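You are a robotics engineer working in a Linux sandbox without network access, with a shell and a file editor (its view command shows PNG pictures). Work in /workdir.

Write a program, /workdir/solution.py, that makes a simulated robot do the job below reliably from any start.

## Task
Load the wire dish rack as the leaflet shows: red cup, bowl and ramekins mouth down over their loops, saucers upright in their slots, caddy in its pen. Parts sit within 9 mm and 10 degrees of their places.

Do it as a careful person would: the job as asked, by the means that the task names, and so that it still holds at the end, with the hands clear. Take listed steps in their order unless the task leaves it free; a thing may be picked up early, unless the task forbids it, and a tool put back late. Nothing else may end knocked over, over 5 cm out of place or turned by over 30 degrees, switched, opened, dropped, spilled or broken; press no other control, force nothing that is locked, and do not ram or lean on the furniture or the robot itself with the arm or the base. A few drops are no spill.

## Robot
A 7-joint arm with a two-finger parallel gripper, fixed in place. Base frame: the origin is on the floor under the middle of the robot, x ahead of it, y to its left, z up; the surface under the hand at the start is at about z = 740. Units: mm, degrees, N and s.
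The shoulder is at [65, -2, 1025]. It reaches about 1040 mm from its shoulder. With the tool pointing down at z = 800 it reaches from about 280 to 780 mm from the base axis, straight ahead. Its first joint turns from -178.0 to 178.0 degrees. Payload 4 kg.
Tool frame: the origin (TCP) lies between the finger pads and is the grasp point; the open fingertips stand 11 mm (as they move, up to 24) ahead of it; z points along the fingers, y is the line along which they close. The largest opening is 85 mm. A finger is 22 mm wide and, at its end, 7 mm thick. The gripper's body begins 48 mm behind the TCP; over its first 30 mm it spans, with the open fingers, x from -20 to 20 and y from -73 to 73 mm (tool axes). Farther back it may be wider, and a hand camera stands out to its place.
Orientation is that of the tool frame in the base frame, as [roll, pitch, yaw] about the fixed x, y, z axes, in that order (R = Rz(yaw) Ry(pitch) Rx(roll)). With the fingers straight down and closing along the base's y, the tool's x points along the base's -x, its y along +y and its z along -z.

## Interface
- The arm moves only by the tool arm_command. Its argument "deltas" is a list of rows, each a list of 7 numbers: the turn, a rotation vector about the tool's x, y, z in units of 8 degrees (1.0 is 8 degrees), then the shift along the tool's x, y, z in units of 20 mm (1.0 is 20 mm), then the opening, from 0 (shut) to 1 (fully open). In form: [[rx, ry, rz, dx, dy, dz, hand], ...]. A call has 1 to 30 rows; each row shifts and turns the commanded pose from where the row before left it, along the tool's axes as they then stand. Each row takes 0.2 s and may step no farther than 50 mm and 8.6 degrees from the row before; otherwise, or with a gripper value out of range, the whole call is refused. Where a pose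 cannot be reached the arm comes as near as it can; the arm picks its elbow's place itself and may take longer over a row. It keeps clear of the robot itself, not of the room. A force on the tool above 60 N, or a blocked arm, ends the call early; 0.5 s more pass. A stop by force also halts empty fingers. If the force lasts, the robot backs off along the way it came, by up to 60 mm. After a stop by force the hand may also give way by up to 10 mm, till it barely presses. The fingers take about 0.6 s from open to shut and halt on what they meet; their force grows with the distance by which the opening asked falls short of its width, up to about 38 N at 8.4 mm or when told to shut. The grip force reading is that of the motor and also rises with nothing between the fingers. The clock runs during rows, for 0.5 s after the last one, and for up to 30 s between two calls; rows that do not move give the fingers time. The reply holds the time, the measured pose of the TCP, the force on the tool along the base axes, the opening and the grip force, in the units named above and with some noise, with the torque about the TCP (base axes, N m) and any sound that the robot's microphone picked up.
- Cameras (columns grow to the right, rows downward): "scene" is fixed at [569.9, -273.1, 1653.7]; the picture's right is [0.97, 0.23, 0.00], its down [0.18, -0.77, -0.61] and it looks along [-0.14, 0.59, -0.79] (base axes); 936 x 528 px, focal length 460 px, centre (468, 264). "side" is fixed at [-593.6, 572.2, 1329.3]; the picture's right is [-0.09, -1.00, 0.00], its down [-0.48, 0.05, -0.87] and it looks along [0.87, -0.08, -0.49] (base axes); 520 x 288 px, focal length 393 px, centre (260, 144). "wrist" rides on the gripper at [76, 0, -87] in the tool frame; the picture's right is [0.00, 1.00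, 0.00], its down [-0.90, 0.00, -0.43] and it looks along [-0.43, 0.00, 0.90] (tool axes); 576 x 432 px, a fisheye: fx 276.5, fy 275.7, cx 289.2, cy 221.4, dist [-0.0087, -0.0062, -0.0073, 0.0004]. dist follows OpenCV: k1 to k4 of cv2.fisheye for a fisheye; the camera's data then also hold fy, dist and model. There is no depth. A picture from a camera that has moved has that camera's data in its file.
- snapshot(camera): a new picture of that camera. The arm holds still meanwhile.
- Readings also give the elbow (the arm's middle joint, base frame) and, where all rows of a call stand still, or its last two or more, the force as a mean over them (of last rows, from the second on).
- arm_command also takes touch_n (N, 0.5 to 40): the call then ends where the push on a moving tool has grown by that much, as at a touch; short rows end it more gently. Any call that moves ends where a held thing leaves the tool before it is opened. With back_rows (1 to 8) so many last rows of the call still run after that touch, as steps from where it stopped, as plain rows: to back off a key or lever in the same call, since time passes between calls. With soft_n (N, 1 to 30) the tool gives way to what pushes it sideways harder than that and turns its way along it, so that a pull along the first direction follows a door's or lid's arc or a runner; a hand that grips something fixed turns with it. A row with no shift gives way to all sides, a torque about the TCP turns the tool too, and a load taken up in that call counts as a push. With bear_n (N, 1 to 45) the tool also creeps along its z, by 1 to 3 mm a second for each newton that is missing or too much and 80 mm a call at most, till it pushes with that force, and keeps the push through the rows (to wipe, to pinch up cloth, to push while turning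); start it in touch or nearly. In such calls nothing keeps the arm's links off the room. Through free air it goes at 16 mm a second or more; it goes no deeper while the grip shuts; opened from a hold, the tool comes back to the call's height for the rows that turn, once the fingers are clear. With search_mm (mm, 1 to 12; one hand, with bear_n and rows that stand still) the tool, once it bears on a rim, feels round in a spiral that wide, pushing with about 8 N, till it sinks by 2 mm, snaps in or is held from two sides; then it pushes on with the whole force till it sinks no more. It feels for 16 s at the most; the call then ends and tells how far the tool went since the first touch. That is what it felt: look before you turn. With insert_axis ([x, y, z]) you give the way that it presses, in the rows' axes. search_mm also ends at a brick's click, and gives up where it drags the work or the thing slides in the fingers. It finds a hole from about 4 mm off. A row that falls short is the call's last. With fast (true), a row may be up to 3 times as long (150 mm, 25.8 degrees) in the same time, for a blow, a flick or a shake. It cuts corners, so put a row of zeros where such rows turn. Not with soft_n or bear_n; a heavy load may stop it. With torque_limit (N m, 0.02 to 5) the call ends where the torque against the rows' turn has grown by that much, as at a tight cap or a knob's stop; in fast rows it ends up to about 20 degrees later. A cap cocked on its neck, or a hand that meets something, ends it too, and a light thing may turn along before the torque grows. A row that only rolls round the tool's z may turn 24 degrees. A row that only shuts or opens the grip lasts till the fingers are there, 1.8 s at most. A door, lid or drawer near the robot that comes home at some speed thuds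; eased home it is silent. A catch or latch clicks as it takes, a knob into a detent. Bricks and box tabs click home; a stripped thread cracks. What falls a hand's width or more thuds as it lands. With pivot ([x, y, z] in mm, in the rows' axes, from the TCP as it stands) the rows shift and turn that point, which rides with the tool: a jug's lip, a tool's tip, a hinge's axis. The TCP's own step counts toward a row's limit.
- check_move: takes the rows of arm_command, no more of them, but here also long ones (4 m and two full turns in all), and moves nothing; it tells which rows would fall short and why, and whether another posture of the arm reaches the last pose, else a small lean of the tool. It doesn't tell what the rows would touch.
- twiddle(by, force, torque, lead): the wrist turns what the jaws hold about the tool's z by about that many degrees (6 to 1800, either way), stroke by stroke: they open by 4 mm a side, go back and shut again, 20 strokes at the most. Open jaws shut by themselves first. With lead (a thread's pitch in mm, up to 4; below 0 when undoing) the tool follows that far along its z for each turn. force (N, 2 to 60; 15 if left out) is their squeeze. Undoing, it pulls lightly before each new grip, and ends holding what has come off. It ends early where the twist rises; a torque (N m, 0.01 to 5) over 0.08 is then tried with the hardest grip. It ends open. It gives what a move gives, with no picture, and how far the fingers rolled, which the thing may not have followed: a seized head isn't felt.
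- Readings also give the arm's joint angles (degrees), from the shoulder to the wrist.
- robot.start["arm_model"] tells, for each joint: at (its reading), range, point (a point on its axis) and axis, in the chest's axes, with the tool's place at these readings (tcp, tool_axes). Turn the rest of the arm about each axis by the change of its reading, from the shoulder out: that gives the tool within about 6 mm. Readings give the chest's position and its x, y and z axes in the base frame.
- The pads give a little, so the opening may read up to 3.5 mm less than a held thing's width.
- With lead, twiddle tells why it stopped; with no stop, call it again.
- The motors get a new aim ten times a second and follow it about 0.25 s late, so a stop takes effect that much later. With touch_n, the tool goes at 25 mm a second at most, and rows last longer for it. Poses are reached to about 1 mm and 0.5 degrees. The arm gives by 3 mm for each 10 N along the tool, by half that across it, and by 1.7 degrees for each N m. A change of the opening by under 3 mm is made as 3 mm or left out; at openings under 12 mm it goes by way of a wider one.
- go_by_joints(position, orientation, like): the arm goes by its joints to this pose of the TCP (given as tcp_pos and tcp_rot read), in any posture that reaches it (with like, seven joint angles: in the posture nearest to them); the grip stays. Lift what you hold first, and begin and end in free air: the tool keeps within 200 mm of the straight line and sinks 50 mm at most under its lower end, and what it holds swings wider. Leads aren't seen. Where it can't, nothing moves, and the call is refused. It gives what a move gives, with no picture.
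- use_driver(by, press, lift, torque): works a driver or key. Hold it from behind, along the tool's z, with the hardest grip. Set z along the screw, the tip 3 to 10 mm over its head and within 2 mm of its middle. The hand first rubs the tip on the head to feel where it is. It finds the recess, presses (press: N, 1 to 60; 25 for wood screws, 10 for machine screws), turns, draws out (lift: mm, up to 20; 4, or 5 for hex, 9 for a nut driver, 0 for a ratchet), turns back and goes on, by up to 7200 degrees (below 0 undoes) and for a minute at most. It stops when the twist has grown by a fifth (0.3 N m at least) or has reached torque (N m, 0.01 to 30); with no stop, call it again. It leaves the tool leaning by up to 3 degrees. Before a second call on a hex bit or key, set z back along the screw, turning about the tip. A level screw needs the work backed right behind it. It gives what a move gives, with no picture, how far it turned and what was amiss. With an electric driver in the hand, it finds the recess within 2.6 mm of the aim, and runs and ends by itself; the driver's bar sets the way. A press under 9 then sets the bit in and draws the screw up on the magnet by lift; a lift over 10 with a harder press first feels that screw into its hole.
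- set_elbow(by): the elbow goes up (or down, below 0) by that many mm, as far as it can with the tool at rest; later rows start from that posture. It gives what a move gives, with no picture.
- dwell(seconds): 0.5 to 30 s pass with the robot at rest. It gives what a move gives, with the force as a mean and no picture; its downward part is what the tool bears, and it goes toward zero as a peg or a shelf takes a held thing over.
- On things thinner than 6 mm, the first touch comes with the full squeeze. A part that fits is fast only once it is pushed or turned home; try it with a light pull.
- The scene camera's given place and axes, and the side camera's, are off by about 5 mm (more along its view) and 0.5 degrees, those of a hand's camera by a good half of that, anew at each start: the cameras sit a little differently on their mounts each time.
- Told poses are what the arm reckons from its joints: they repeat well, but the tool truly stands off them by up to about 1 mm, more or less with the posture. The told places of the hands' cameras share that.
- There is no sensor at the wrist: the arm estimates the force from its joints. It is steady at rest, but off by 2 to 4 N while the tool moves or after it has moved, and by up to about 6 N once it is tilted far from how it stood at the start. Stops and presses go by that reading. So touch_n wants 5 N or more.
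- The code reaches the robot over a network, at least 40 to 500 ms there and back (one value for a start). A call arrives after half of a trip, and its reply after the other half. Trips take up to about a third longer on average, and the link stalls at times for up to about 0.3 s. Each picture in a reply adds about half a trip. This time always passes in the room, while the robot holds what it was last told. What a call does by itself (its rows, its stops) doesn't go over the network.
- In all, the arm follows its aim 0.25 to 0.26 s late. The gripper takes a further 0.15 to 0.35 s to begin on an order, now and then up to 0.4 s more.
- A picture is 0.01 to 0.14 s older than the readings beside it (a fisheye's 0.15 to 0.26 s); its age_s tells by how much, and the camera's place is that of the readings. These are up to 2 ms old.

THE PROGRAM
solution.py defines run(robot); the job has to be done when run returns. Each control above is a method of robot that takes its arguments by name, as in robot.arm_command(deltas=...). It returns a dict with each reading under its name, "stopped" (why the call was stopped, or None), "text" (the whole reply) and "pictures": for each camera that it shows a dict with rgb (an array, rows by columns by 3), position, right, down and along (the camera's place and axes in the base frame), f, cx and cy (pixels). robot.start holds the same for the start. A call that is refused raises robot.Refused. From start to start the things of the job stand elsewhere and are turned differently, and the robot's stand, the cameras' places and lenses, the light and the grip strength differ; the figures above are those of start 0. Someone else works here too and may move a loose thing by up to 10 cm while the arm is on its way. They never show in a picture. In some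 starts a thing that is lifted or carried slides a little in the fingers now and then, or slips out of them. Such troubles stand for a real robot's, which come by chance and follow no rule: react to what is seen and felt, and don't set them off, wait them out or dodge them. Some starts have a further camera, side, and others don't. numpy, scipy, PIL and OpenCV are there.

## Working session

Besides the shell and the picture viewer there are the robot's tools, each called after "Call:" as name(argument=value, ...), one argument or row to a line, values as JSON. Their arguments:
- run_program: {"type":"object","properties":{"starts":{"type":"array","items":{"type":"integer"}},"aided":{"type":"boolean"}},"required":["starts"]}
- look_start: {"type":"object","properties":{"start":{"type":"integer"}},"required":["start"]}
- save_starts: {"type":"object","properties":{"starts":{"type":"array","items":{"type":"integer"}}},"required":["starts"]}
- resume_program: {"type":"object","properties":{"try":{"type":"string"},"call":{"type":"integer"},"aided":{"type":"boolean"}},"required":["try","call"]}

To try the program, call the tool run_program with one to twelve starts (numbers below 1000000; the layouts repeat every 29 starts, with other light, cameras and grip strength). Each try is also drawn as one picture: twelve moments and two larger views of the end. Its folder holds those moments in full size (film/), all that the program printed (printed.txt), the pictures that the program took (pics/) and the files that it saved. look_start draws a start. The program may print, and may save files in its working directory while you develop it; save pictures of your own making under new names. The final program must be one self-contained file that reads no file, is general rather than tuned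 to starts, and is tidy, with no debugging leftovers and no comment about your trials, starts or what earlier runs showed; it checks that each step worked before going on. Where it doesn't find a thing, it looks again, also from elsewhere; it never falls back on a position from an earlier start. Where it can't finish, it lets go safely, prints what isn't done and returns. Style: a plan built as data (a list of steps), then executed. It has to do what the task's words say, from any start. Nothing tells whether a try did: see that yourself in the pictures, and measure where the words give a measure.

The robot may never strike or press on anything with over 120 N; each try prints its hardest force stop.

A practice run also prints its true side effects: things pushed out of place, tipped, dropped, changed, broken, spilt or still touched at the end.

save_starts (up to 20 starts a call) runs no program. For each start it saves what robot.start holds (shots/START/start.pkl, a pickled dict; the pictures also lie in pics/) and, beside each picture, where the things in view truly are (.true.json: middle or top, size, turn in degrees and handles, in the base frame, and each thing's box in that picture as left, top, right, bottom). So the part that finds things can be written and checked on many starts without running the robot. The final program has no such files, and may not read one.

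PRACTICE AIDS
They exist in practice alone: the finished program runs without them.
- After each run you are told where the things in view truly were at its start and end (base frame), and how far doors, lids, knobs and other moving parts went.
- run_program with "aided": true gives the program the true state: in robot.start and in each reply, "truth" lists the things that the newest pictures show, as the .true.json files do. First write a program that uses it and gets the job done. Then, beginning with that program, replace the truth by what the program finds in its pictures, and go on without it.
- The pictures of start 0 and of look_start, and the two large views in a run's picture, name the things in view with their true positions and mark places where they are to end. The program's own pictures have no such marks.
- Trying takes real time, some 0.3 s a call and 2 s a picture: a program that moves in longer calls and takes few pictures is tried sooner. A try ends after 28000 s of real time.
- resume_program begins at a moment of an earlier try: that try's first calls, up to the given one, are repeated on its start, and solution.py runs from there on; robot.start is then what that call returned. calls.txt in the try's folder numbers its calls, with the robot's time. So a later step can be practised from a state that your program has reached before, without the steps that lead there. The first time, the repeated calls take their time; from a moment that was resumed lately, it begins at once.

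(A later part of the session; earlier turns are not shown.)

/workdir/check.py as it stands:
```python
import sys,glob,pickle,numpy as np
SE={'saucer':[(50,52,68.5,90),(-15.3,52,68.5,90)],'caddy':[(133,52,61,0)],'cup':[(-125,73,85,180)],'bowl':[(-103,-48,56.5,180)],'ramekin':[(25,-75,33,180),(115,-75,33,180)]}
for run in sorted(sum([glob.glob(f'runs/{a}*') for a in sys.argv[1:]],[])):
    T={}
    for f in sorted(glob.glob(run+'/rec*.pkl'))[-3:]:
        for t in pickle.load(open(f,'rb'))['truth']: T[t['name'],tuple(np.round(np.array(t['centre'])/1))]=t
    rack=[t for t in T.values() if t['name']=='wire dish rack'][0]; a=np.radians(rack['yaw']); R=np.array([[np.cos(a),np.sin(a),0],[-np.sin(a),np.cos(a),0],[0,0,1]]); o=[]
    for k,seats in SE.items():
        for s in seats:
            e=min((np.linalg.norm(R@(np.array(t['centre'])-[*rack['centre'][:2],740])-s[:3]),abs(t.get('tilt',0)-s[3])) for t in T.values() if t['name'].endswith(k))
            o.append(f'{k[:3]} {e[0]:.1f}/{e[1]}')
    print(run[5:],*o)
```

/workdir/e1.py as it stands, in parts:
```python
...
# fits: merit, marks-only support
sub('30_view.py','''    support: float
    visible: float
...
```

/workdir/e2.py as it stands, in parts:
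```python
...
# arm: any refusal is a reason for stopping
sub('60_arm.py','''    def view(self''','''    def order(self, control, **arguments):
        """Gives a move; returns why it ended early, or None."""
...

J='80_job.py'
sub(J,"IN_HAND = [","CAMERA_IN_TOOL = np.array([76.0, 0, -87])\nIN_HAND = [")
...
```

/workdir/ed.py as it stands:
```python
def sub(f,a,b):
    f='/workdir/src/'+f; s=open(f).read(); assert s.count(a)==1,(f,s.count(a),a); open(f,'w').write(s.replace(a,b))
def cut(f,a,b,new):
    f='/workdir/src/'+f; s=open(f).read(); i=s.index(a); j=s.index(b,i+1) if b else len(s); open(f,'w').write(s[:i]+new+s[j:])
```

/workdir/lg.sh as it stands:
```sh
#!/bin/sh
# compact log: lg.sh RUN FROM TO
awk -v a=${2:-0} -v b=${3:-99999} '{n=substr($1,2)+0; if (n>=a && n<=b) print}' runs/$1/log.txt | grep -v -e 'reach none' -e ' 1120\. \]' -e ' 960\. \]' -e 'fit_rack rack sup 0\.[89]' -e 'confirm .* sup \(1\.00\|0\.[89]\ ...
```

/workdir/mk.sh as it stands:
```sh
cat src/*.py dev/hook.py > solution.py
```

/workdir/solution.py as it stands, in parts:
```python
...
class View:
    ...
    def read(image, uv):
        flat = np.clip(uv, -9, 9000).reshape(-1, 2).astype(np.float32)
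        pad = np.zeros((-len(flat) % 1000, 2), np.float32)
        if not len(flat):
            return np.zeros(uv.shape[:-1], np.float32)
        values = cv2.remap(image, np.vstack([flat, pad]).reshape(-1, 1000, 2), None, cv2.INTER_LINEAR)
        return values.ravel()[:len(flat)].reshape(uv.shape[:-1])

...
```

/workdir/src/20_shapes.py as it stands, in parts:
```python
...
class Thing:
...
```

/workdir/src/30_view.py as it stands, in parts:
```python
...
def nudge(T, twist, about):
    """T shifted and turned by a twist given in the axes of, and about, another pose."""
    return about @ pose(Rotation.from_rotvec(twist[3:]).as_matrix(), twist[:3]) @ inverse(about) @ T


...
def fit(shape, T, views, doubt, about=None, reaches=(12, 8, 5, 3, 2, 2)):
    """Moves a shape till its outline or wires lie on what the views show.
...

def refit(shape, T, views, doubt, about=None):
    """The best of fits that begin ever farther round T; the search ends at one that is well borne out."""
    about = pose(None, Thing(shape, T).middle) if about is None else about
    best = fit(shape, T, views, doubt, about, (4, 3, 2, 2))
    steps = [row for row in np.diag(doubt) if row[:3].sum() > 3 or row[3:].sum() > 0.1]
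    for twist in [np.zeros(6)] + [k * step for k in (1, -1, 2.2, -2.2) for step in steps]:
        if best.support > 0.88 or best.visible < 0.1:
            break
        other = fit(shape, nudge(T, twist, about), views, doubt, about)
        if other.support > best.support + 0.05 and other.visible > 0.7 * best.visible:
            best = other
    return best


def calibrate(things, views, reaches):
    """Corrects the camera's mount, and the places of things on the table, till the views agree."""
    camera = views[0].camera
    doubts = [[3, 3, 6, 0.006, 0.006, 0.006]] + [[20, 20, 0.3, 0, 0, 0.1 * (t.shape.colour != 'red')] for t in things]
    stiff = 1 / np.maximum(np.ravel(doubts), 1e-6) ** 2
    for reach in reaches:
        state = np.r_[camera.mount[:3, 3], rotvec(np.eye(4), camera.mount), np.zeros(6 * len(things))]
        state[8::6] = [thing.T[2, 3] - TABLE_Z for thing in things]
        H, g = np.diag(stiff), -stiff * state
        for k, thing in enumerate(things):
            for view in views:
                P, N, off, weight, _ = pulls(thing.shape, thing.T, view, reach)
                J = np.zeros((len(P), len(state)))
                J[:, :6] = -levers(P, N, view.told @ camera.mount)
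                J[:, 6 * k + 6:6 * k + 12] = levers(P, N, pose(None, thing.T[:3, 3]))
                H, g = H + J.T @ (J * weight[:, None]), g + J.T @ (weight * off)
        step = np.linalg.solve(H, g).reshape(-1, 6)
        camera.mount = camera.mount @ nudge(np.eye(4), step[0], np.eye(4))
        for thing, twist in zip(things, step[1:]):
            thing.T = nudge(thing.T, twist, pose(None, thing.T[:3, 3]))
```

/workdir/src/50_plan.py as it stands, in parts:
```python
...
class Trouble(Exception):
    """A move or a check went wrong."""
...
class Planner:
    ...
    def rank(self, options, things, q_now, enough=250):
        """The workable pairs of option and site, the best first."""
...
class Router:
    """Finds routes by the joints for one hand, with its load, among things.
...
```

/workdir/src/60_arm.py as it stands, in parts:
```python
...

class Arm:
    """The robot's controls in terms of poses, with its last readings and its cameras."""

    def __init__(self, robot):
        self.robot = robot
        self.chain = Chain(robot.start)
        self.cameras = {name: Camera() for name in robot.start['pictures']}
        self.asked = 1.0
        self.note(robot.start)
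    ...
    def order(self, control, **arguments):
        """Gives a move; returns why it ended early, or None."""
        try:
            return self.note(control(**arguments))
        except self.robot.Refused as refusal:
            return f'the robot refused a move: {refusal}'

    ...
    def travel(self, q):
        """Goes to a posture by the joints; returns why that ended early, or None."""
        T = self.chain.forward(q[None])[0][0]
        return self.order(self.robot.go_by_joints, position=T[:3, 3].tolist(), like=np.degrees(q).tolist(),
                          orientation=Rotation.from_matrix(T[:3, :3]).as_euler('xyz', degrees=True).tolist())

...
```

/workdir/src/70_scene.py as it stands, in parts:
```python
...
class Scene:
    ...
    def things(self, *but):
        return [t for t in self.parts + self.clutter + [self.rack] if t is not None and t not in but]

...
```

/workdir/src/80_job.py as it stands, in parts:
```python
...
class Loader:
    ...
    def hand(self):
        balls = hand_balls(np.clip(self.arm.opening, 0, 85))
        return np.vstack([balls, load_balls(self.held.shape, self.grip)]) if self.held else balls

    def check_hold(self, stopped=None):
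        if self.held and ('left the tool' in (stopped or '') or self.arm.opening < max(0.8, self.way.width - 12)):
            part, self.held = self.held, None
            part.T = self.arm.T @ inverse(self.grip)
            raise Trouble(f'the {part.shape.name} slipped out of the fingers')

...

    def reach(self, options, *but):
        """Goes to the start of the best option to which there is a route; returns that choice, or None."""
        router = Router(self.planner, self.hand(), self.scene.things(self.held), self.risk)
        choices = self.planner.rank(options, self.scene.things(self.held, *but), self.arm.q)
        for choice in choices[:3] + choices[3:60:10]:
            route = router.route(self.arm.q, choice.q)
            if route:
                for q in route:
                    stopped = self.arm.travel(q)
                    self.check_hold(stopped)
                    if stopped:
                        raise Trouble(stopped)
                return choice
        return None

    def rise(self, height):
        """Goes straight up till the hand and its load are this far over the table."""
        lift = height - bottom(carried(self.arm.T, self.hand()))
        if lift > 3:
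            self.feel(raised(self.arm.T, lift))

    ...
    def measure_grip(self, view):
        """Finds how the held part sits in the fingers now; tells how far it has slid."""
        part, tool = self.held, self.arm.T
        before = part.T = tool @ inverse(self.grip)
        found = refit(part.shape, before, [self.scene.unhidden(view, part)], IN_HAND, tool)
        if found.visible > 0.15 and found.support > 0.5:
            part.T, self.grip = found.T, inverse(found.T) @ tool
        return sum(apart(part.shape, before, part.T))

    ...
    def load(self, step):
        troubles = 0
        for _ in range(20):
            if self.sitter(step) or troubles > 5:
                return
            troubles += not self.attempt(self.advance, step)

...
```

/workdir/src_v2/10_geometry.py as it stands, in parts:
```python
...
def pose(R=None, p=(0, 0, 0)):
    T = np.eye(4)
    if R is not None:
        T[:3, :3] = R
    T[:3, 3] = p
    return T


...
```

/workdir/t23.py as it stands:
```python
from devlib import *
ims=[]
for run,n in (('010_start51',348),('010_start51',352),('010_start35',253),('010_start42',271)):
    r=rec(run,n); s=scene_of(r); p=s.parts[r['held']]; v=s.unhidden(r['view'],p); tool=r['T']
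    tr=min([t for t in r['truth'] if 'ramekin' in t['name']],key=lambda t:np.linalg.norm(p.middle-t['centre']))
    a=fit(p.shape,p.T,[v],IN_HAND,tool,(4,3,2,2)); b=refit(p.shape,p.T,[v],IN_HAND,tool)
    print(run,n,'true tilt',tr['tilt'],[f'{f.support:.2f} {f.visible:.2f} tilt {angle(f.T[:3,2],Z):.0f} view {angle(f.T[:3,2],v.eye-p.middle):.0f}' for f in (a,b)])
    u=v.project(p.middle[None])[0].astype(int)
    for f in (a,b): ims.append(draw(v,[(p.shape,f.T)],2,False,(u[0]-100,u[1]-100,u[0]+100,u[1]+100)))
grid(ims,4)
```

```bash
cd /workdir; cat > t25.py <<'EOF'
import pickle,numpy as np
np.set_printoptions(precision=2,suppress=True,linewidth=160)
D=pickle.load(open('/tmp/h9.pkl','rb'))+pickle.load(open('/tmp/h10.pkl','rb'))
print(len(D), sum(len(d[3])>1 for d in D))
def cur(R):
    b=R[0]
    for o in R[1:]:
        if b[0]>0.88 or b[1]<0.1: break
        if o[0]>b[0]+0.05 and o[1]>0.7*b[1]: b=o
    return b
for run,n,name,R in D:
    b=cur(R)
    if len(R)>1 and (b is not R[0]) and (abs(b[2]-R[0][2])>1.5 or abs(b[3]-R[0][3])>2):
        print(run[2:],n,name[:4],'local',R[0][[0,2,3,4,5]],'best',b[[0,2,3,4,5]])
EOF
python t25.py | head -90
```

```text
1180 109
9_start0 173 bowl local [ 0.14  1.64  0.97 31.62  0.97] best [ 0.98 26.81  6.2   9.58  3.68]
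9_start0 219 bowl local [ 0.25  7.25  2.39 25.92  2.39] best [ 0.99 28.7   0.84  9.43  0.84]
9_start0 355 rame local [ 0.44 13.82  1.44  6.28  0.44] best [ 1.   19.39  2.09  1.22  1.09]
9_start1 64 sauc local [0.57 0.74 0.65 0.78 0.52] best [0.73 3.72 2.98 4.18 0.77]
9_start12 38 sauc local [0.74 0.7  0.37 1.1  0.2 ] best [0.81 2.97 2.22 4.46 0.42]
9_start15 185 bowl local [ 0.44  3.51  2.59 13.73  0.01] best [ 0.98 16.75  4.01  1.34  0.83]
9_start15 289 rame local [ 0.35  8.29  2.56 21.31  2.56] best [ 1.   29.06  0.97  0.89  0.97]
9_start15 303 rame local [ 0.04  1.95  3.12 23.15 32.77] best [ 1.   22.74 30.9   1.59  0.78]
9_start18 102 cup local [0.72 4.06 3.36 3.84 3.35] best [0.78 2.51 1.92 2.23 1.78]
9_start24 106 cup local [0.4  0.85 0.75 0.9  0.16] best [ 0.68 15.61 12.13 15.47 11.18]
9_start24 111 cup local [0.81 4.31 1.85 1.76 0.06] best [0.94 6.07 5.54 2.46 0.84]
9_start27 42 sauc local [0.71 1.23 1.17 0.85 0.29] best [0.8  3.42 1.92 3.2  0.48]
9_start27 65 sauc local [0.62 0.52 0.89 0.99 0.66] best [0.75 2.77 2.37 3.45 0.96]
9_start27 244 rame local [ 0.25 10.93  1.09 20.05  1.09] best [ 1.   28.69  2.76  2.16  2.76]
9_start27 320 rame local [0.31 9.81 0.85 9.64 0.09] best [ 1.   18.57  2.56  1.29  1.48]
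9_start5 374 rame local [0.57 0.55 2.39 1.95 1.22] best [0.63 3.64 7.28 4.12 6.56]
9_start7 269 rame local [0.82 0.53 0.89 0.63 0.37] best [0.89 2.8  8.11 2.68 6.91]
9_start7 274 rame local [0.84 0.95 1.15 0.89 0.76] best [0.9  1.84 5.48 1.49 5.01]
9_start9 64 sauc local [0.62 0.84 0.27 1.99 0.26] best [0.7  2.54 2.89 4.1  1.03]
0_start31 38 sauc local [0.67 0.66 0.48 1.09 0.41] best [0.79 2.45 3.18 3.02 1.83]
0_start33 56 sauc local [0.57 0.53 0.24 2.89 0.34] best [0.75 3.38 1.64 5.73 1.16]
0_start35 63 sauc local [0.6  1.18 0.97 0.98 0.85] best [0.74 2.78 2.19 0.71 2.05]
0_start35 181 bowl local [ 0.19  3.11 11.71 29.54 35.28] best [ 0.99 31.6  45.26  1.72  1.78]
0_start35 253 rame local [0.82 0.4  0.73 1.68 0.62] best [0.88 3.12 7.65 3.26 7.54]
0_start37 63 sauc local [0.58 0.56 0.68 2.16 0.91] best [0.71 4.06 3.11 6.02 1.16]
0_start39 67 sauc local [0.63 1.06 0.45 2.09 0.47] best [0.75 3.03 2.74 5.86 0.36]
0_start40 46 sauc local [0.7  0.81 0.26 2.86 0.25] best [0.76 2.3  2.28 3.78 1.51]
0_start40 125 cup local [ 0.62  4.54  0.37 25.09  0.57] best [ 0.99 13.69  0.11 15.96  0.33]
0_start40 127 cup local [ 0.65  6.44  0.38 10.21  0.58] best [ 1.   16.86  0.11  1.44  0.15]
0_start40 345 rame local [ 0.21  2.11  1.55 21.19 10.23] best [ 0.97 16.67 10.99  5.74  0.81]
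0_start42 115 cup local [ 0.    0.    0.   27.13  2.32] best [ 0.99 27.09  2.27  1.41  0.06]
0_start42 271 rame local [0.85 0.89 2.26 0.77 1.11] best [ 0.91  5.36 10.76  3.96  9.65]
0_start43 39 sauc local [0.68 1.19 0.29 1.33 0.33] best [0.79 4.96 2.54 5.32 0.44]
0_start43 44 sauc local [0.73 0.94 1.06 1.9  0.05] best [0.8  3.34 2.43 5.69 0.26]
0_start46 62 sauc local [0.61 1.47 0.63 0.73 0.5 ] best [0.76 3.13 2.68 4.73 0.75]
0_start49 37 sauc local [0.67 0.78 0.37 1.93 0.39] best [0.78 3.41 2.98 5.1  1.38]
0_start49 59 sauc local [0.6  1.7  0.55 1.59 0.68] best [0.77 3.19 3.07 5.09 1.1 ]
0_start51 348 rame local [0.86 0.36 1.77 0.61 2.58] best [ 0.92  8.68 31.88  8.41 30.65]
```

```bash
cd /workdir; cat slips.py | head -30; python slips.py 009 | cut -c1-220 | head -40; python slips.py 010 | cut -c1-220| head -40
```

```text
import sys,glob,re
for run in sorted(sum([glob.glob(f'runs/{a}*') for a in sys.argv[1:]],[])):
    L=open(run+'/log.txt').read().splitlines(); out=[]; last=None; act=''
    for l in L:
        m=re.match(r'\[(\d+) (\d+)s\]\s+(.*)',l)
        if not m: continue
        n,t,s=int(m[1]),int(m[2]),m[3]
        if s.startswith('fingers (0,)'): last=(n,t); act='lift'
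        if s.startswith(('lay','seat','lower')): act=s.split()[0]
        if s.startswith('pick'): name=s.split()[1]
        if 'left the tool' in s: out.append(f'DROP {name} {act} @{n} +{n-last[0]}c {t-last[1]}s')
        k=re.match(r'measure_grip \w+ sup (\S+) vis (\S+) d (\S+) (\S+)',s)
        if k and (float(k[3])>7 or float(k[4])>7 or float(k[1])<.7): out.append(f'slide {name} {act} @{n} {k[3]}mm {k[4]}deg s{k[1]}')
        if s.startswith('!!') and 'slipped' not in s: out.append(f'@{n} '+s[3:].replace('Trouble','')[:60])
        if s.startswith('STOP') and 'changed by as much' not in s and 'left the tool' not in s: out.append(f'@{n} '+s[:90])
    print(run[5:],'; '.join(out)[:700])
009_start0 slide saucer lower @63 1.5mm 2.2deg s0.68; slide bowl lift @173 26.8mm 6.2deg s0.98; DROP bowl lay @174 +3c 3s; slide bowl lift @219 28.7mm 0.8deg s0.99; DROP bowl seat @220 +3c 3s; slide ramekin lift @355 19.
009_start1 
009_start12 
009_start15 DROP saucer seat @56 +3c 4s; @61 survey ('there is no clear way to a lookout'); slide saucer lower @97 1.9mm 1.6deg s0.67; slide bowl lay @185 16.8mm 4.0deg s0.98; slide ramekin lift @289 29.1mm 1.0deg s1.00;
009_start18 
009_start21 slide saucer seat @61 7.9mm 5.5deg s1.00; DROP cup lift @133 +1c 3s
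009_start23 slide saucer lower @37 0.3mm 0.3deg s0.63; @68 pick ('the caddy moved from between the fingers')
009_start24 slide cup lower @106 15.6mm 12.1deg s0.68
009_start27 slide bowl seat @196 8.2mm 0.2deg s1.00; slide ramekin lift @244 28.7mm 2.8deg s1.00; DROP ramekin seat @245 +3c 3s; DROP ramekin lay @275 +3c 8s; slide ramekin lift @320 18.6mm 2.6deg s1.00
009_start5 DROP bowl lay @178 +5c 9s; DROP ramekin seat @257 +3c 4s; slide ramekin lower @374 3.6mm 7.3deg s0.63; slide ramekin lower @379 1.7mm 2.1deg s0.63
009_start7 @88 seat ('the caddy is not where it was'); slide ramekin lower @269 2.8mm 8.1deg s0.89; slide ramekin lower @271 2.9mm 8.2deg s0.98
009_start9 @74 pick ('the caddy moved from between the fingers'); @92 approach ('there is no clear way to the caddy'); DROP bowl seat @222 +3c 3s
010_start31 DROP saucer seat @52 +3c 4s; slide saucer lower @95 2.8mm 1.7deg s0.68
010_start33 
010_start35 slide bowl lay @181 31.6mm 45.3deg s0.99; slide ramekin lower @253 3.1mm 7.6deg s0.88
010_start37 
010_start39 
010_start40 slide saucer lower @69 1.7mm 1.8deg s0.65; slide cup lay @125 13.7mm 0.1deg s0.99; slide cup lay @127 16.9mm 0.1deg s1.00; DROP cup lower @131 +14c 16s; DROP ramekin lay @234 +3c 4s; slide ramekin lift @345 1
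010_start42 slide saucer lower @64 0.8mm 1.1deg s0.67; slide cup lift @115 27.1mm 2.3deg s0.99; slide ramekin lay @271 5.4mm 10.8deg s0.91
010_start43 DROP bowl lay @171 +3c 4s; DROP bowl lift @199 +1c 2s
010_start45 @52 pick ('the saucer moved from between the fingers')
010_start46 
010_start49 
010_start51 slide saucer lower @57 1.0mm 1.6deg s0.62; DROP bowl lay @161 +3c 5s; @225 reach ('the robot refused a move: it found no way there; not; DROP ramekin lay @316 +3c 3s; slide ramekin lay @348 8.7mm 31.9deg s0.9
```

```bash
cd /workdir; rm -rf src_v3; cp -r src src_v3; cat > e3.py <<'EOF'
from ed import *
cut('30_view.py','def refit(','def calibrate(','''def refit(shape, T, views, doubt, about=None, gain=0.0):
    """The best of fits that begin ever farther round T; the search ends at one that is well borne out.

    The fit next to T stands unless another makes up the share `gain` of the support that it lacks.
    """
    about = pose(None, Thing(shape, T).middle) if about is None else about
    near = best = fit(shape, T, views, doubt, about, (4, 3, 2, 2))
    steps = [row for row in np.diag(doubt) if row[:3].sum() > 3 or row[3:].sum() > 0.1]
    for twist in [np.zeros(6)] + [k * step for k in (1, -1, 2.2, -2.2) for step in steps]:
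        if best.support > 0.88 or best.visible < 0.1:
            break
        other = fit(shape, nudge(T, twist, about), views, doubt, about)
        if other.support > best.support + 0.05 and other.visible > 0.7 * best.visible:
            best = other
    return best if best.support - near.support > gain * (1 - near.support) else near


''')
sub('80_job.py',"IN_HAND, tool)\n","IN_HAND, tool, gain=0.55)\n")
cut('80_job.py','    def reach(self','    def rise(','''    def travel(self, route):
        """Goes through a route's postures; tells whether the robot found its way between them."""
        for q in route:
            stopped = self.arm.travel(q)
            self.check_hold(stopped)
            if stopped and stopped.startswith(REFUSED):
                return False
            if stopped:
                raise Trouble(stopped)
        return True

    def reach(self, options, *but):
        """Goes to the start of the best option to which there is a route; returns that choice, or None."""
        router = Router(self.planner, self.hand(), self.scene.things(self.held), self.risk)
        choices = self.planner.rank(options, self.scene.things(self.held, *but), self.arm.q)
        for choice in choices[:3] + choices[3:60:10]:
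            route = router.route(self.arm.q, choice.q)
            if route and self.travel(route):
                return choice
        return None

''')
sub('60_arm.py',"class Arm:","REFUSED = 'the robot refused a move'\n\n\nclass Arm:")
sub('60_arm.py',"f'the robot refused a move: {refusal}'","f'{REFUSED}: {refusal}'")
EOF
python e3.py; python t23.py; sh lg.sh 010_start51 215 232 | cut -c1-200
```

```text
010_start51 348 true tilt 84 ['0.86 0.60 tilt 87 view 12', '0.92 0.74 tilt 53 view 22']
010_start51 352 true tilt 31 ['1.00 0.78 tilt 2 view 19', '1.00 0.78 tilt 2 view 19']
010_start35 253 true tilt 180 ['0.82 0.65 tilt 179 view 144', '0.88 0.64 tilt 172 view 151']
010_start42 271 true tilt 86 ['0.85 0.69 tilt 87 view 10', '0.91 0.77 tilt 96 view 19']
[215] load first ramekin
[215] pick ramekin first ramekin
[217] reach cost 3.4 site [187.1 414.6 740.1] q [ 85. 49. -34. 82. 52. 101. -154.] dq 3
[218] follow ramekin sup 1.00 vis 1.00 d 0.9 0.0 err [-0.9 -0.5 0.2] tilt 0/0 
[220] follow ramekin sup 1.00 vis 1.00 d 0.2 0.0 err [-1.1 -0.4 0.2] tilt 0/0 
[222] follow ramekin sup 1.00 vis 0.98 d 0.4 0.0 err [-1. -0.6 -0.1] tilt 0/0 
[223] fingers (0,) -> 56.8
[225] MG ramekin sup 0.95 vis 0.69 d 0.5 0.9 err [-0.3 -0. -0.5] tilt 1/0 w 56.8
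[225] lay
[225] !! reach Trouble('the robot refused a move: it found no way there; nothing moved')
[225] recover 
[226] MG ramekin sup 0.95 vis 0.69 d 0.5 0.9 err [-0.1 -0.1 -0.9] tilt 1/0 w 56.8
[226] lay
[229] reach cost 4.6 site [261.5 579.5 765.6] q [ 51. 65. -0. 55. -36. 78. -56.] dq 1
[230] MG ramekin sup 1.00 vis 0.69 d 0.9 1.0 err [-1.2 0.4 -0.5] tilt 85/85 w 56.8
```

```bash
cd /workdir; sh mk.sh; python -c "import ast;ast.parse(open('solution.py').read())"; timeout 500 python dry.py 3 19 2>&1 | tail -4 | cut -c1-200
```

```text
3 |sau 2 1^11 |sau 1 1^11 |cad 0 1^16 |cup 0 2^4 1^3 0^11 |bow 1 2^3 1 1^3 0^8 |ram 2 2^3 1^3 1^8 |ram 1 1^3 1^3 1^8 room 13 gap 13 edge 95 calls 74 travel 2083 t 9 slow 0.5
19 |sau 1 1^11 |sau 1 1^11 |cad 0 0^16 |cup 0 4^6 1^3 0^11 |bow 0 3^3 1 1^3 0^8 |ram 2 2^3 1^3 0^13 |ram 1 1^3 1^3 1^13 room 12 gap 13 edge 134 calls 72 travel 2066 t 9 slow 0.6
```

Call:
run_program(
  starts=[61,77,83,84,86,73,67,65,81,58,63,85],
  aided=true,
)

```text
start 61: the program ran to its end; ended at 521 s after 311 calls; force stops 0; side effects: none; picture: runs/011_start61/film.png
truly, at the start (base frame, mm): wire dish rack middle [463.0, -201.0, 782.0], turned -103.0 degrees; red cup middle [745.0, 131.0, 813.0], turned 6.0 degrees; red bowl middle [636.0, 309.0, 785.0], turned 117.0 degrees; red ramekin middle [368.0, 75.0, 761.0], turned -167.0 degrees; red saucer middle [378.0, -528.0, 753.0], turned 96.0 degrees; red ramekin middle [350.0, 180.0, 761.0], turned 174.0 degrees; red saucer middle [569.0, -501.0, 753.0], turned -66.0 degrees; spoon caddy middle [364.0, 328.0, 789.0], turned -154.0 degrees
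truly, at the end (base frame, mm): wire dish rack middle [463.0, -201.0, 782.0], turned -103.0 degrees; red cup middle [564.0, -99.0, 825.0], turned 79.0 degrees; red bowl middle [441.0, -90.0, 797.0], turned -37.0 degrees; red ramekin middle [385.0, -209.0, 773.0], turned -134.0 degrees; red saucer middle [519.0, -200.0, 808.0], turned 166.0 degrees; red ramekin middle [365.0, -294.0, 773.0], turned 136.0 degrees; red saucer middle [504.0, -263.0, 808.0], turned -8.0 degrees; spoon caddy middle [484.0, -343.0, 801.0], turned 77.0 degrees; rack leaflet middle [761.0, -175.0, 873.0], turned -94.0 degrees
The rack is loaded.

start 77: the program ran to its end; ended at 463 s after 307 calls; force stops 0; side effects: none; picture: runs/011_start77/film.png
truly, at the start (base frame, mm): wire dish rack middle [455.0, -138.0, 782.0], turned -85.0 degrees; red cup middle [705.0, 145.0, 813.0], turned -74.0 degrees; red bowl middle [576.0, 326.0, 785.0], turned 28.0 degrees; red ramekin middle [388.0, 143.0, 761.0], turned -170.0 degrees; red saucer middle [362.0, -464.0, 753.0], turned 84.0 degrees; red ramekin middle [383.0, 230.0, 761.0], turned -179.0 degrees; red saucer middle [553.0, -443.0, 753.0], turned -93.0 degrees; spoon caddy middle [379.0, 337.0, 789.0], turned -37.0 degrees
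truly, at the end (base frame, mm): wire dish rack middle [455.0, -138.0, 782.0], turned -85.0 degrees; red cup middle [518.0, -7.0, 825.0], turned -86.0 degrees; red bowl middle [401.0, -39.0, 797.0], turned -68.0 degrees; red ramekin middle [382.0, -169.0, 773.0], turned 154.0 degrees; red saucer middle [506.0, -120.0, 808.0], turned -177.0 degrees; red ramekin middle [391.0, -259.0, 773.0], turned 176.0 degrees; red saucer middle [513.0, -184.0, 807.0], turned 3.0 degrees; spoon caddy middle [517.0, -267.0, 801.0], turned -85.0 degrees; rack leaflet middle [789.0, -174.0, 873.0], turned -90.0 degrees
The rack is loaded.

start 83: the program ran to its end; ended at 586 s after 385 calls; force stops 0; side effects: none; picture: runs/011_start83/film.png
truly, at the start (base frame, mm): wire dish rack middle [451.0, -104.0, 782.0], turned -85.0 degrees; red cup middle [526.0, 223.0, 813.0], turned -58.0 degrees; red bowl middle [525.0, 389.0, 785.0], turned -83.0 degrees; red ramekin middle [396.0, 200.0, 761.0], turned -167.0 degrees; red saucer middle [403.0, -386.0, 753.0], turned 12.0 degrees; red ramekin middle [378.0, 300.0, 761.0], turned -176.0 degrees; red saucer middle [583.0, -429.0, 753.0], turned 111.0 degrees; spoon caddy middle [359.0, 402.0, 789.0], turned -98.0 degrees
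truly, at the end (base frame, mm): wire dish rack middle [451.0, -104.0, 782.0], turned -85.0 degrees; red cup middle [510.0, 26.0, 825.0], turned 113.0 degrees; red bowl middle [394.0, -6.0, 797.0], turned 23.0 degrees; red ramekin middle [378.0, -137.0, 773.0], turned 159.0 degrees; red saucer middle [507.0, -150.0, 808.0], turned 167.0 degrees; red ramekin middle [385.0, -226.0, 773.0], turned 151.0 degrees; red saucer middle [502.0, -85.0, 807.0], turned -175.0 degrees; spoon caddy middle [513.0, -232.0, 801.0], turned 95.0 degrees; rack leaflet middle [808.0, -44.0, 873.0], turned -92.0 degrees
Looking again: the ramekin slipped out of the fingers
The ramekin slid in the fingers; putting it back for a new grip.
Looking again: the ramekin slipped out of the fingers
The ramekin slid in the fingers; putting it back for a new grip.
The rack is loaded.

start 84: the program ran to its end; ended at 515 s after 294 calls; force stops 0; side effects: none; picture: runs/011_start84/film.png
truly, at the start (base frame, mm): wire dish rack middle [401.0, -144.0, 782.0], turned 86.0 degrees; red cup middle [469.0, 243.0, 813.0], turned 168.0 degrees; red bowl middle [487.0, 401.0, 785.0], turned -106.0 degrees; red ramekin middle [362.0, 124.0, 761.0], turned -171.0 degrees; red saucer middle [310.0, -426.0, 753.0], turned 176.0 degrees; red ramekin middle [338.0, 240.0, 761.0], turned 149.0 degrees; red saucer middle [521.0, -452.0, 753.0], turned -24.0 degrees; spoon caddy middle [330.0, 358.0, 789.0], turned -42.0 degrees
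truly, at the end (base frame, mm): wire dish rack middle [401.0, -144.0, 782.0], turned 86.0 degrees; red cup middle [321.0, -264.0, 825.0], turned 39.0 degrees; red bowl middle [443.0, -250.0, 797.0], turned 134.0 degrees; red ramekin middle [478.0, -123.0, 773.0], turned -127.0 degrees; red saucer middle [351.0, -90.0, 807.0], turned 153.0 degrees; red ramekin middle [484.0, -33.0, 773.0], turned 166.0 degrees; red saucer middle [347.0, -155.0, 807.0], turned -161.0 degrees; spoon caddy middle [358.0, -8.0, 801.0], turned -94.0 degrees; rack leaflet middle [706.0, -121.0, 873.0], turned -75.0 degrees
The rack is loaded.

start 86: the program ran to its end; ended at 558 s after 369 calls; force stops 0; side effects: none; picture: runs/011_start86/film.png
truly, at the start (base frame, mm): wire dish rack middle [469.0, -169.0, 782.0], turned -90.0 degrees; red cup middle [529.0, 74.0, 813.0], turned -86.0 degrees; red bowl middle [688.0, 300.0, 785.0], turned 131.0 degrees; red ramekin middle [417.0, 149.0, 761.0], turned -164.0 degrees; red saucer middle [317.0, -459.0, 753.0], turned -83.0 degrees; red ramekin middle [391.0, 237.0, 761.0], turned -155.0 degrees; red saucer middle [507.0, -464.0, 753.0], turned 33.0 degrees; spoon caddy middle [415.0, 355.0, 789.0], turned 138.0 degrees; rack leaflet middle [760.0, -67.0, 873.0], turned -98.0 degrees
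truly, at the end (base frame, mm): wire dish rack middle [469.0, -169.0, 782.0], turned -90.0 degrees; red cup middle [541.0, -44.0, 825.0], turned 121.0 degrees; red bowl middle [421.0, -65.0, 797.0], turned 36.0 degrees; red ramekin middle [393.0, -194.0, 773.0], turned 87.0 degrees; red saucer middle [518.0, -155.0, 808.0], turned -2.0 degrees; red ramekin middle [394.0, -284.0, 773.0], turned 82.0 degrees; red saucer middle [522.0, -220.0, 807.0], turned 156.0 degrees; spoon caddy middle [520.0, -302.0, 801.0], turned 90.0 degrees; rack leaflet middle [760.0, -67.0, 873.0], turned -98.0 degrees
The bowl slid in the fingers; putting it back for a new grip.
The bowl slid in the fingers; putting it back for a new grip.
Looking again: the fingers missed the bowl
The bowl slid in the fingers; putting it back for a new grip.
The bowl slid in the fingers; putting it back for a new grip.
The bowl slid in the fingers; putting it back for a new grip.
The rack is loaded.

start 73: the program ran to its end; ended at 575 s after 337 calls; force stops 0; side effects: none; picture: runs/011_start73/film.png
truly, at the start (base frame, mm): wire dish rack middle [475.0, 226.0, 782.0], turned -48.0 degrees; red cup middle [341.0, 464.0, 813.0], turned -171.0 degrees; red bowl middle [189.0, 666.0, 785.0], turned -35.0 degrees; red ramekin middle [266.0, 379.0, 761.0], turned -128.0 degrees; red saucer middle [618.0, -42.0, 753.0], turned -166.0 degrees; red ramekin middle [170.0, 470.0, 761.0], turned -150.0 degrees; red saucer middle [753.0, 96.0, 753.0], turned -169.0 degrees; spoon caddy middle [35.0, 567.0, 789.0], turned -135.0 degrees
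truly, at the end (base frame, mm): wire dish rack middle [475.0, 226.0, 782.0], turned -48.0 degrees; red cup middle [444.0, 367.0, 825.0], turned -105.0 degrees; red bowl middle [370.0, 270.0, 797.0], turned -120.0 degrees; red ramekin middle [436.0, 157.0, 773.0], turned 134.0 degrees; red saucer middle [506.0, 273.0, 808.0], turned -136.0 degrees; red ramekin middle [498.0, 90.0, 773.0], turned -12.0 degrees; red saucer middle [546.0, 221.0, 808.0], turned -135.0 degrees; spoon caddy middle [603.0, 163.0, 801.0], turned 132.0 degrees; rack leaflet middle [642.0, 445.0, 873.0], turned -44.0 degrees
Looking again: the saucer slipped out of the fingers
The rack is loaded.

start 67: the program ran to its end; ended at 1855 s after 1038 calls; force stops 0; side effects: none; picture: runs/011_start67/film.png
truly, at the start (base frame, mm): wire dish rack middle [576.0, 244.0, 782.0], turned -48.0 degrees; red cup middle [213.0, 411.0, 813.0], turned 70.0 degrees; red bowl middle [375.0, 614.0, 785.0], turned 51.0 degrees; red ramekin middle [363.0, 419.0, 761.0], turned -143.0 degrees; red saucer middle [742.0, -46.0, 753.0], turned -81.0 degrees; red ramekin middle [278.0, 493.0, 761.0], turned -144.0 degrees; red saucer middle [887.0, 64.0, 753.0], turned 4.0 degrees; spoon caddy middle [176.0, 568.0, 789.0], turned -67.0 degrees
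truly, at the end (base frame, mm): wire dish rack middle [576.0, 244.0, 782.0], turned -48.0 degrees; red cup middle [546.0, 385.0, 825.0], turned 146.0 degrees; red bowl middle [471.0, 289.0, 797.0], turned -65.0 degrees; red ramekin middle [538.0, 175.0, 773.0], turned -4.0 degrees; red saucer middle [607.0, 291.0, 808.0], turned 38.0 degrees; red ramekin middle [598.0, 110.0, 773.0], turned 156.0 degrees; red saucer middle [651.0, 243.0, 808.0], turned -166.0 degrees; spoon caddy middle [675.0, 170.0, 827.0], turned -48.0 degrees; rack leaflet middle [740.0, 504.0, 873.0], turned -37.0 degrees
Looking again: the caddy slipped out of the fingers
Looking again: there is no clear way to the caddy
Looking again: the caddy is not where it was
Looking again: the caddy is not where it was
Looking again: the caddy is not where it was
Looking again: there is no clear way to the caddy
The cup slid in the fingers; putting it back for a new grip.
Looking again: the cup slipped out of the fingers
Looking again: the cup slipped out of the fingers
Looking again: there is no clear way to the cup
Looking again: there is no clear way to the cup
Looking again: there is no clear way to the cup
Looking again: there is no clear way to the cup
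Looking again: the caddy is not where it was
Looking again: the caddy is not where it was
Looking again: the caddy is not where it was
Looking again: the caddy is not where it was
Looking again: the caddy is not where it was
Looking again: the caddy is not where it was
Not done: caddy

start 65: the program ran to its end; ended at 496 s after 310 calls; force stops 0; side effects: none; picture: runs/011_start65/film.png
truly, at the start (base frame, mm): wire dish rack middle [447.0, 312.0, 782.0], turned -55.0 degrees; red cup middle [310.0, 670.0, 813.0], turned -131.0 degrees; red bowl middle [392.0, 764.0, 785.0], turned -46.0 degrees; red ramekin middle [204.0, 472.0, 761.0], turned -137.0 degrees; red saucer middle [624.0, 53.0, 753.0], turned -57.0 degrees; red ramekin middle [169.0, 560.0, 761.0], turned -135.0 degrees; red saucer middle [745.0, 185.0, 753.0], turned -58.0 degrees; spoon caddy middle [67.0, 656.0, 789.0], turned -174.0 degrees
truly, at the end (base frame, mm): wire dish rack middle [447.0, 312.0, 782.0], turned -55.0 degrees; red cup middle [437.0, 455.0, 825.0], turned 157.0 degrees; red bowl middle [349.0, 369.0, 797.0], turned 153.0 degrees; red ramekin middle [399.0, 248.0, 773.0], turned 163.0 degrees; red saucer middle [481.0, 352.0, 807.0], turned 27.0 degrees; red ramekin middle [450.0, 175.0, 773.0], turned 157.0 degrees; red saucer middle [519.0, 299.0, 808.0], turned 31.0 degrees; spoon caddy middle [565.0, 231.0, 801.0], turned 125.0 degrees; rack leaflet middle [689.0, 562.0, 873.0], turned -54.0 degrees
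The rack is loaded.

start 81: the program ran to its end; ended at 531 s after 298 calls; force stops 0; side effects: none; picture: runs/011_start81/film.png
truly, at the start (base frame, mm): wire dish rack middle [438.0, -165.0, 782.0], turned -5.0 degrees; red cup middle [721.0, 134.0, 813.0], turned -136.0 degrees; red bowl middle [645.0, 300.0, 785.0], turned -99.0 degrees; red ramekin middle [367.0, 139.0, 761.0], turned -145.0 degrees; red saucer middle [347.0, -437.0, 753.0], turned -142.0 degrees; red ramekin middle [363.0, 265.0, 761.0], turned -173.0 degrees; red saucer middle [569.0, -483.0, 753.0], turned -3.0 degrees; spoon caddy middle [416.0, 372.0, 789.0], turned 5.0 degrees
truly, at the end (base frame, mm): wire dish rack middle [438.0, -165.0, 782.0], turned -5.0 degrees; red cup middle [320.0, -80.0, 825.0], turned 175.0 degrees; red bowl middle [332.0, -205.0, 797.0], turned -125.0 degrees; red ramekin middle [457.0, -242.0, 773.0], turned -17.0 degrees; red saucer middle [494.0, -117.0, 808.0], turned 89.0 degrees; red ramekin middle [547.0, -251.0, 773.0], turned -130.0 degrees; red saucer middle [429.0, -113.0, 808.0], turned -96.0 degrees; spoon caddy middle [576.0, -125.0, 801.0], turned 175.0 degrees; rack leaflet middle [810.0, -204.0, 873.0], turned -91.0 degrees
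The rack is loaded.

start 58: the program ran to its end; ended at 556 s after 312 calls; force stops 0; side effects: none; picture: runs/011_start58/film.png
truly, at the start (base frame, mm): wire dish rack middle [370.0, 303.0, 782.0], turned -51.0 degrees; red cup middle [257.0, 609.0, 813.0], turned -1.0 degrees; red bowl middle [186.0, 787.0, 785.0], turned -56.0 degrees; red ramekin middle [160.0, 491.0, 761.0], turned -167.0 degrees; red saucer middle [546.0, 39.0, 753.0], turned 83.0 degrees; red ramekin middle [50.0, 544.0, 761.0], turned -117.0 degrees; red saucer middle [662.0, 175.0, 753.0], turned -103.0 degrees; spoon caddy middle [-29.0, 628.0, 789.0], turned -127.0 degrees; rack leaflet middle [670.0, 480.0, 873.0], turned -37.0 degrees
truly, at the end (base frame, mm): wire dish rack middle [370.0, 303.0, 782.0], turned -51.0 degrees; red cup middle [350.0, 446.0, 825.0], turned -21.0 degrees; red bowl middle [269.0, 354.0, 797.0], turned 45.0 degrees; red ramekin middle [327.0, 236.0, 773.0], turned 45.0 degrees; red saucer middle [404.0, 348.0, 808.0], turned 56.0 degrees; red ramekin middle [384.0, 167.0, 773.0], turned 177.0 degrees; red saucer middle [443.0, 296.0, 808.0], turned -62.0 degrees; spoon caddy middle [494.0, 231.0, 801.0], turned 128.0 degrees; rack leaflet middle [670.0, 480.0, 873.0], turned -37.0 degrees
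The rack is loaded.

start 63: the program ran to its end; ended at 546 s after 309 calls; force stops 0; side effects: none; picture: runs/011_start63/film.png
truly, at the start (base frame, mm): wire dish rack middle [466.0, -267.0, 782.0], turned -95.0 degrees; red cup middle [622.0, 87.0, 813.0], turned 51.0 degrees; red bowl middle [719.0, 255.0, 785.0], turned -95.0 degrees; red ramekin middle [393.0, -16.0, 761.0], turned 176.0 degrees; red saucer middle [378.0, -574.0, 753.0], turned -174.0 degrees; red ramekin middle [420.0, 110.0, 761.0], turned 156.0 degrees; red saucer middle [557.0, -591.0, 753.0], turned -59.0 degrees; spoon caddy middle [420.0, 231.0, 789.0], turned -7.0 degrees
truly, at the end (base frame, mm): wire dish rack middle [466.0, -267.0, 782.0], turned -95.0 degrees; red cup middle [548.0, -150.0, 825.0], turned -81.0 degrees; red bowl middle [426.0, -161.0, 797.0], turned 121.0 degrees; red ramekin middle [389.0, -287.0, 773.0], turned 75.0 degrees; red saucer middle [517.0, -257.0, 808.0], turned -159.0 degrees; red ramekin middle [380.0, -377.0, 773.0], turned 137.0 degrees; red saucer middle [512.0, -322.0, 808.0], turned 2.0 degrees; spoon caddy middle [508.0, -404.0, 801.0], turned -94.0 degrees; rack leaflet middle [792.0, -190.0, 873.0], turned -91.0 degrees
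The rack is loaded.

start 85: the program ran to its end; ended at 469 s after 308 calls; force stops 0; side effects: none; picture: runs/011_start85/film.png
truly, at the start (base frame, mm): wire dish rack middle [546.0, 275.0, 782.0], turned -40.0 degrees; red cup middle [418.0, 575.0, 813.0], turned 144.0 degrees; red bowl middle [202.0, 665.0, 785.0], turned -65.0 degrees; red ramekin middle [308.0, 400.0, 761.0], turned -154.0 degrees; red saucer middle [730.0, 11.0, 753.0], turned 147.0 degrees; red ramekin middle [241.0, 452.0, 761.0], turned -143.0 degrees; red saucer middle [835.0, 151.0, 753.0], turned 114.0 degrees; spoon caddy middle [84.0, 513.0, 789.0], turned -91.0 degrees
truly, at the end (base frame, mm): wire dish rack middle [546.0, 275.0, 782.0], turned -40.0 degrees; red cup middle [500.0, 410.0, 825.0], turned 137.0 degrees; red bowl middle [437.0, 306.0, 797.0], turned 98.0 degrees; red ramekin middle [515.0, 201.0, 773.0], turned 173.0 degrees; red saucer middle [570.0, 325.0, 808.0], turned -131.0 degrees; red ramekin middle [586.0, 144.0, 773.0], turned -35.0 degrees; red saucer middle [619.0, 282.0, 808.0], turned -130.0 degrees; spoon caddy middle [682.0, 227.0, 801.0], turned 140.0 degrees; rack leaflet middle [713.0, 560.0, 873.0], turned -42.0 degrees
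The rack is loaded.
```

```bash
cd /workdir; python check.py 011 | cut -c1-200 | head -20; python slips.py 011 | cut -c1-400; sh lg.sh 011_start67 60 215 | cut -c1-170 | head -120
```

```text
011_start58 sau 1.5/4 sau 3.3/4 cad 1.4/0 cup 1.9/0 bow 1.7/0 ram 0.6/0 ram 0.6/0
011_start61 sau 2.3/4 sau 3.0/4 cad 0.8/0 cup 3.8/0 bow 1.7/0 ram 0.9/0 ram 2.4/0
011_start63 sau 1.7/3 sau 2.3/3 cad 1.8/0 cup 2.0/0 bow 1.5/0 ram 1.6/0 ram 2.3/0
011_start65 sau 2.1/3 sau 2.8/4 cad 2.1/0 cup 2.3/0 bow 0.7/0 ram 1.0/0 ram 1.5/0
011_start67 sau 3.2/4 sau 2.8/4 cad 39.9/0 cup 1.0/0 bow 279.2/113 ram 1.0/0 ram 1.8/0
011_start73 sau 2.9/4 sau 2.8/4 cad 1.1/0 cup 1.8/0 bow 0.8/0 ram 0.2/0 ram 1.8/0
011_start77 sau 2.5/4 sau 1.9/3 cad 1.7/0 cup 1.2/0 bow 2.9/0 ram 0.6/0 ram 0.7/0
011_start81 sau 1.8/2 sau 2.1/2 cad 1.0/0 cup 1.4/0 bow 1.5/0 ram 0.6/0 ram 1.6/0
011_start83 sau 0.9/3 sau 1.8/4 cad 1.4/0 cup 3.0/0 bow 0.7/0 ram 1.6/0 ram 1.6/0
011_start84 sau 2.3/4 sau 1.9/4 cad 0.5/0 cup 1.6/0 bow 1.4/0 ram 1.4/0 ram 1.5/0
011_start85 sau 1.5/4 sau 2.4/4 cad 2.4/0 cup 3.1/0 bow 1.8/0 ram 2.0/0 ram 0.4/0
011_start86 sau 2.1/4 sau 3.3/4 cad 1.0/0 cup 1.0/0 bow 1.1/0 ram 1.0/0 ram 0.0/0
011_start58 slide saucer lower @40 0.8mm 0.2deg s0.68; slide saucer lower @66 1.3mm 0.7deg s0.62
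011_start61 slide saucer lower @71 1.0mm 1.0deg s0.66
011_start63 slide saucer lower @65 2.1mm 0.6deg s0.63
011_start65 slide saucer lower @41 0.5mm 0.2deg s0.64; slide saucer lower @63 1.3mm 0.4deg s0.63
011_start67 slide saucer lower @64 0.8mm 0.4deg s0.60; @105 approach ('there is no clear way to the caddy'); @124 approach ('the caddy is not where it was'); @146 approach ('the caddy is not where it was'); @171 approach ('the caddy is not where it was'); @187 approach ('there is no clear way to the caddy'); slide cup lift @225 23.4mm 2.2deg s0.99; DROP cup lay @238 +7c 10s; DROP cup seat @265 +3c
011_start73 DROP saucer seat @31 +3c 3s; slide saucer lower @92 1.0mm 0.3deg s0.59; slide cup lift @129 7.8mm 2.1deg s1.00
011_start77 slide saucer lower @38 0.8mm 0.2deg s0.67; slide saucer lower @60 1.1mm 0.8deg s0.61
011_start81 slide saucer lower @37 2.5mm 1.0deg s0.59
011_start83 slide saucer lower @40 1.1mm 0.6deg s0.67; slide saucer lower @63 0.9mm 0.8deg s0.61; slide bowl lay @180 16.1mm 1.8deg s1.00; slide bowl seat @196 7.3mm 0.4deg s0.99; DROP ramekin lift @276 +1c 1s; slide ramekin lift @321 17.6mm 1.6deg s1.00; DROP ramekin seat @330 +3c 3s; slide ramekin lift @358 15.7mm 4.8deg s1.00
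011_start84 slide saucer lower @35 0.4mm 0.2deg s0.65; slide saucer lower @54 0.3mm 0.5deg s0.63
011_start85 slide saucer lower @41 0.8mm 0.1deg s0.67; slide saucer lower @64 0.9mm 0.8deg s0.57
011_start86 slide saucer lower @39 0.4mm 0.1deg s0.68; slide saucer lower @61 0.8mm 0.3deg s0.56; slide bowl lift @167 14.1mm 0.5deg s0.93; slide bowl lift @175 18.7mm 3.8deg s0.84; @181 pick ('the fingers missed the bowl'); slide bowl lift @210 14.6mm 0.6deg s0.92; slide bowl lift @218 15.8mm 0.7deg s0.92; slide bowl lift @226 16.9mm 3.6deg s0.80
[60] reach cost 0.6 site [613.7 280.1 808.5] q [ 53. 51. 0. 65. 51. 82. -26.] dq 1
[61] MG saucer sup 1.00 vis 0.41 d 0.6 0.3 err [ 1. -1.4 -0.4] tilt 90/90 w 4.3
[64] MG saucer sup 0.60 vis 0.47 d 0.8 0.4 err [ 1.1 -1. 0.2] tilt 91/90 w 4.3
[65] fingers (10.3, 17) -> 16.9
[67] load caddy
[67] pick caddy caddy
[69] reach cost 0.4 site [176.8 567.4 740.2] q [78. 41. 0. 65. 0. 73. 35.] dq 2
[70] follow caddy sup 1.00 vis 1.00 d 1.0 0.2 err [ 0.2 0.1 -0.2] tilt 0/0 
[72] follow caddy sup 0.25 vis 0.92 d 2.2 40.5 err [-79.5 -11.9 -0.2] tilt 0/0 
[74] reach cost 0.1 site [255.1 578.4 739.9] q [71. 46. 0. 56. 0. 78. 42.] dq 3
[75] follow caddy sup 0.98 vis 1.00 d 1.0 0.4 err [ 0.9 -0.2 -0.1] tilt 0/0 
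[77] follow caddy sup 0.99 vis 0.91 d 0.6 0.2 err [ 0.5 0. -0.6] tilt 0/0 
[79] follow caddy sup 1.00 vis 0.89 d 0.5 0.2 err [ 0.9 -0. -0.3] tilt 0/0 
[80] fingers (0,) -> 4.0
[82] MG caddy sup 1.00 vis 0.87 d 0.7 0.6 err [ 1.4 -0.8 0. ] tilt 0/0 w 4.0
[82] seat caddy
[88] !! reach Trouble('the caddy slipped out of the fingers')
[88] recover 
[89] fingers (30,) -> 29.9
[89] survey
[99] fit_rack rack sup 0.73 vis 0.54 d 0.1 0.0 err [ 0.5 -0.6 0.3] tilt 0/0 
[99] look_over_rack
[105] confirm saucer sup 0.74 vis 0.99 d 2.6 4.2 err [ 0.3 0.1 -1. ] tilt 85/86 
[105] confirm caddy sup 0.32 vis 0.94 d 1.1 2.0 err [ 0.4 3.1 72.8] tilt 2/0 
[105] pick caddy caddy
[105] !! approach Trouble('there is no clear way to the caddy')
[105] recover 
[105] survey
[107] reach cost 1.4 site [ 548. -190. 1120.] q [-21. 30. 0. 52. -0. 98. 92.] dq 1
[114] fit_rack rack sup 0.74 vis 0.48 d 0.1 0.0 err [ 1. -0.4 0.2] tilt 0/0 
[114] look_over_rack
[120] fit_rack rack sup 0.78 vis 0.80 d 0.1 0.0 err [ 1.3 -0.2 -0. ] tilt 0/0 
[120] confirm saucer sup 0.74 vis 0.99 d 0.7 0.9 err [ 0.8 -0.4 -1.1] tilt 86/86 
[120] pick caddy caddy
[121] reach cost 2.7 site [676.1 170.1 857.4] q [ -5. 30. 0. 111. -82. 34. -62.] dq 1
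[122] confirm caddy sup 0.58 vis 1.00 d 3.1 2.3 err [ -0.5 -0.5 -16.8] tilt 176/0 
[124] confirm caddy sup 0.43 vis 1.00 d 2.3 2.5 err [ -1.8 -0.1 -18.6] tilt 175/0 
[124] !! approach Trouble('the caddy is not where it was')
[124] recover 
[126] survey
[136] look_over_rack
[142] confirm saucer sup 0.71 vis 0.99 d 0.1 0.1 err [ 0.9 -0.4 -1. ] tilt 86/86 
[142] confirm caddy sup 0.76 vis 1.00 d 3.1 1.5 err [ 1.2 1.8 -17.8] tilt 177/0 
[142] pick caddy caddy
[143] reach cost 3.5 site [674.2 169.8 858.1] q [ -6. 30. 0. 114. -90. 35. -53.] dq 1
[144] confirm caddy sup 0.58 vis 1.00 d 3.0 2.2 err [ -0.8 -0.2 -16.8] tilt 175/0 
[146] confirm caddy sup 0.49 vis 1.00 d 7.1 7.2 err [ 0. -6.9 -15. ] tilt 170/0 
[146] !! approach Trouble('the caddy is not where it was')
[146] recover 
[148] survey
[158] fit_rack rack sup 0.78 vis 0.50 d 0.1 0.0 err [ 0.6 -0.4 0.1] tilt 0/0 
[158] look_over_rack
[164] confirm saucer sup 0.73 vis 0.99 d 0.1 0.0 err [ 0.9 -0.5 -1. ] tilt 86/86 
[164] confirm caddy sup 0.78 vis 1.00 d 3.3 1.6 err [ 1.4 2. -17.9] tilt 176/0 
[164] pick caddy caddy
[165] reach cost 3.7 site [674. 169.5 858. ] q [ -6. 30. 0. 114. -91. 35. -51.] dq 0
[166] confirm caddy sup 0.57 vis 1.00 d 3.2 2.1 err [ -0.5 -0.2 -16.6] tilt 174/0 
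[168] confirm caddy sup 0.50 vis 1.00 d 7.1 8.3 err [ 0.7 -7.2 -15.6] tilt 170/0 
[170] reach cost 4.2 site [669.7 156.9 859.7] q [ -6. 28. 0. 124. -115. 38. -33.] dq 0
[171] confirm caddy sup 0.49 vis 1.00 d 4.5 5.4 err [ -0.6 -3.9 -12.9] tilt 169/0 
[171] !! approach Trouble('the caddy is not where it was')
[171] recover 
[171] survey
[174] reach cost 1.1 site [ 548. -190. 1120.] q [-21. 30. 0. 52. -0. 98. 92.] dq 1
[181] look_over_rack
[187] confirm saucer sup 0.76 vis 0.99 d 1.3 1.6 err [ 0. 0.2 -0.5] tilt 85/86 
[187] confirm caddy sup 0.55 vis 1.00 d 11.0 6.8 err [ 1.5 3.8 -16.4] tilt 172/0 
[187] pick caddy caddy
[187] !! approach Trouble('there is no clear way to the caddy')
[187] recover 
[187] survey
[196] look_over_rack
[202] confirm saucer sup 0.74 vis 0.99 d 0.9 1.1 err [ 0.7 -0.2 -0.9] tilt 86/86 
[202] confirm caddy sup 0.78 vis 1.00 d 1.4 2.3 err [ 1.6 2.5 -17.2] tilt 175/0 
[202] load cup
[202] pick cup cup
[204] reach cost 1.0 site [213.9 410.6 740.1] q [ 77. 39. -42. 107. 63. 85. -149.] dq 2
[205] follow cup sup 1.00 vis 0.94 d 0.5 0.0 err [ 0.9 0.1 -0. ] tilt 0/0 
[207] follow cup sup 1.00 vis 0.90 d 0.3 0.0 err [ 0.8 0.3 -0.2] tilt 0/0 
[209] follow cup sup 1.00 vis 0.61 d 0.6 0.0 err [ 0.4 0. -0.5] tilt 0/0 
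[210] fingers (0,) -> 70.9
[212] MG cup sup 1.00 vis 0.58 d 1.2 1.4 err [-1.1 0.1 -0.3] tilt 1/0 w 70.9
[212] lay
[214] reach cost 4.9 site [192.9 583.7 771.2] q [ 89. 70. -49. 66. 78. 97. 37.] dq 3
[215] MG cup sup 1.00 vis 0.74 d 3.7 3.5 err [0.9 1.4 4.9] tilt 91/87 w 70.9
```

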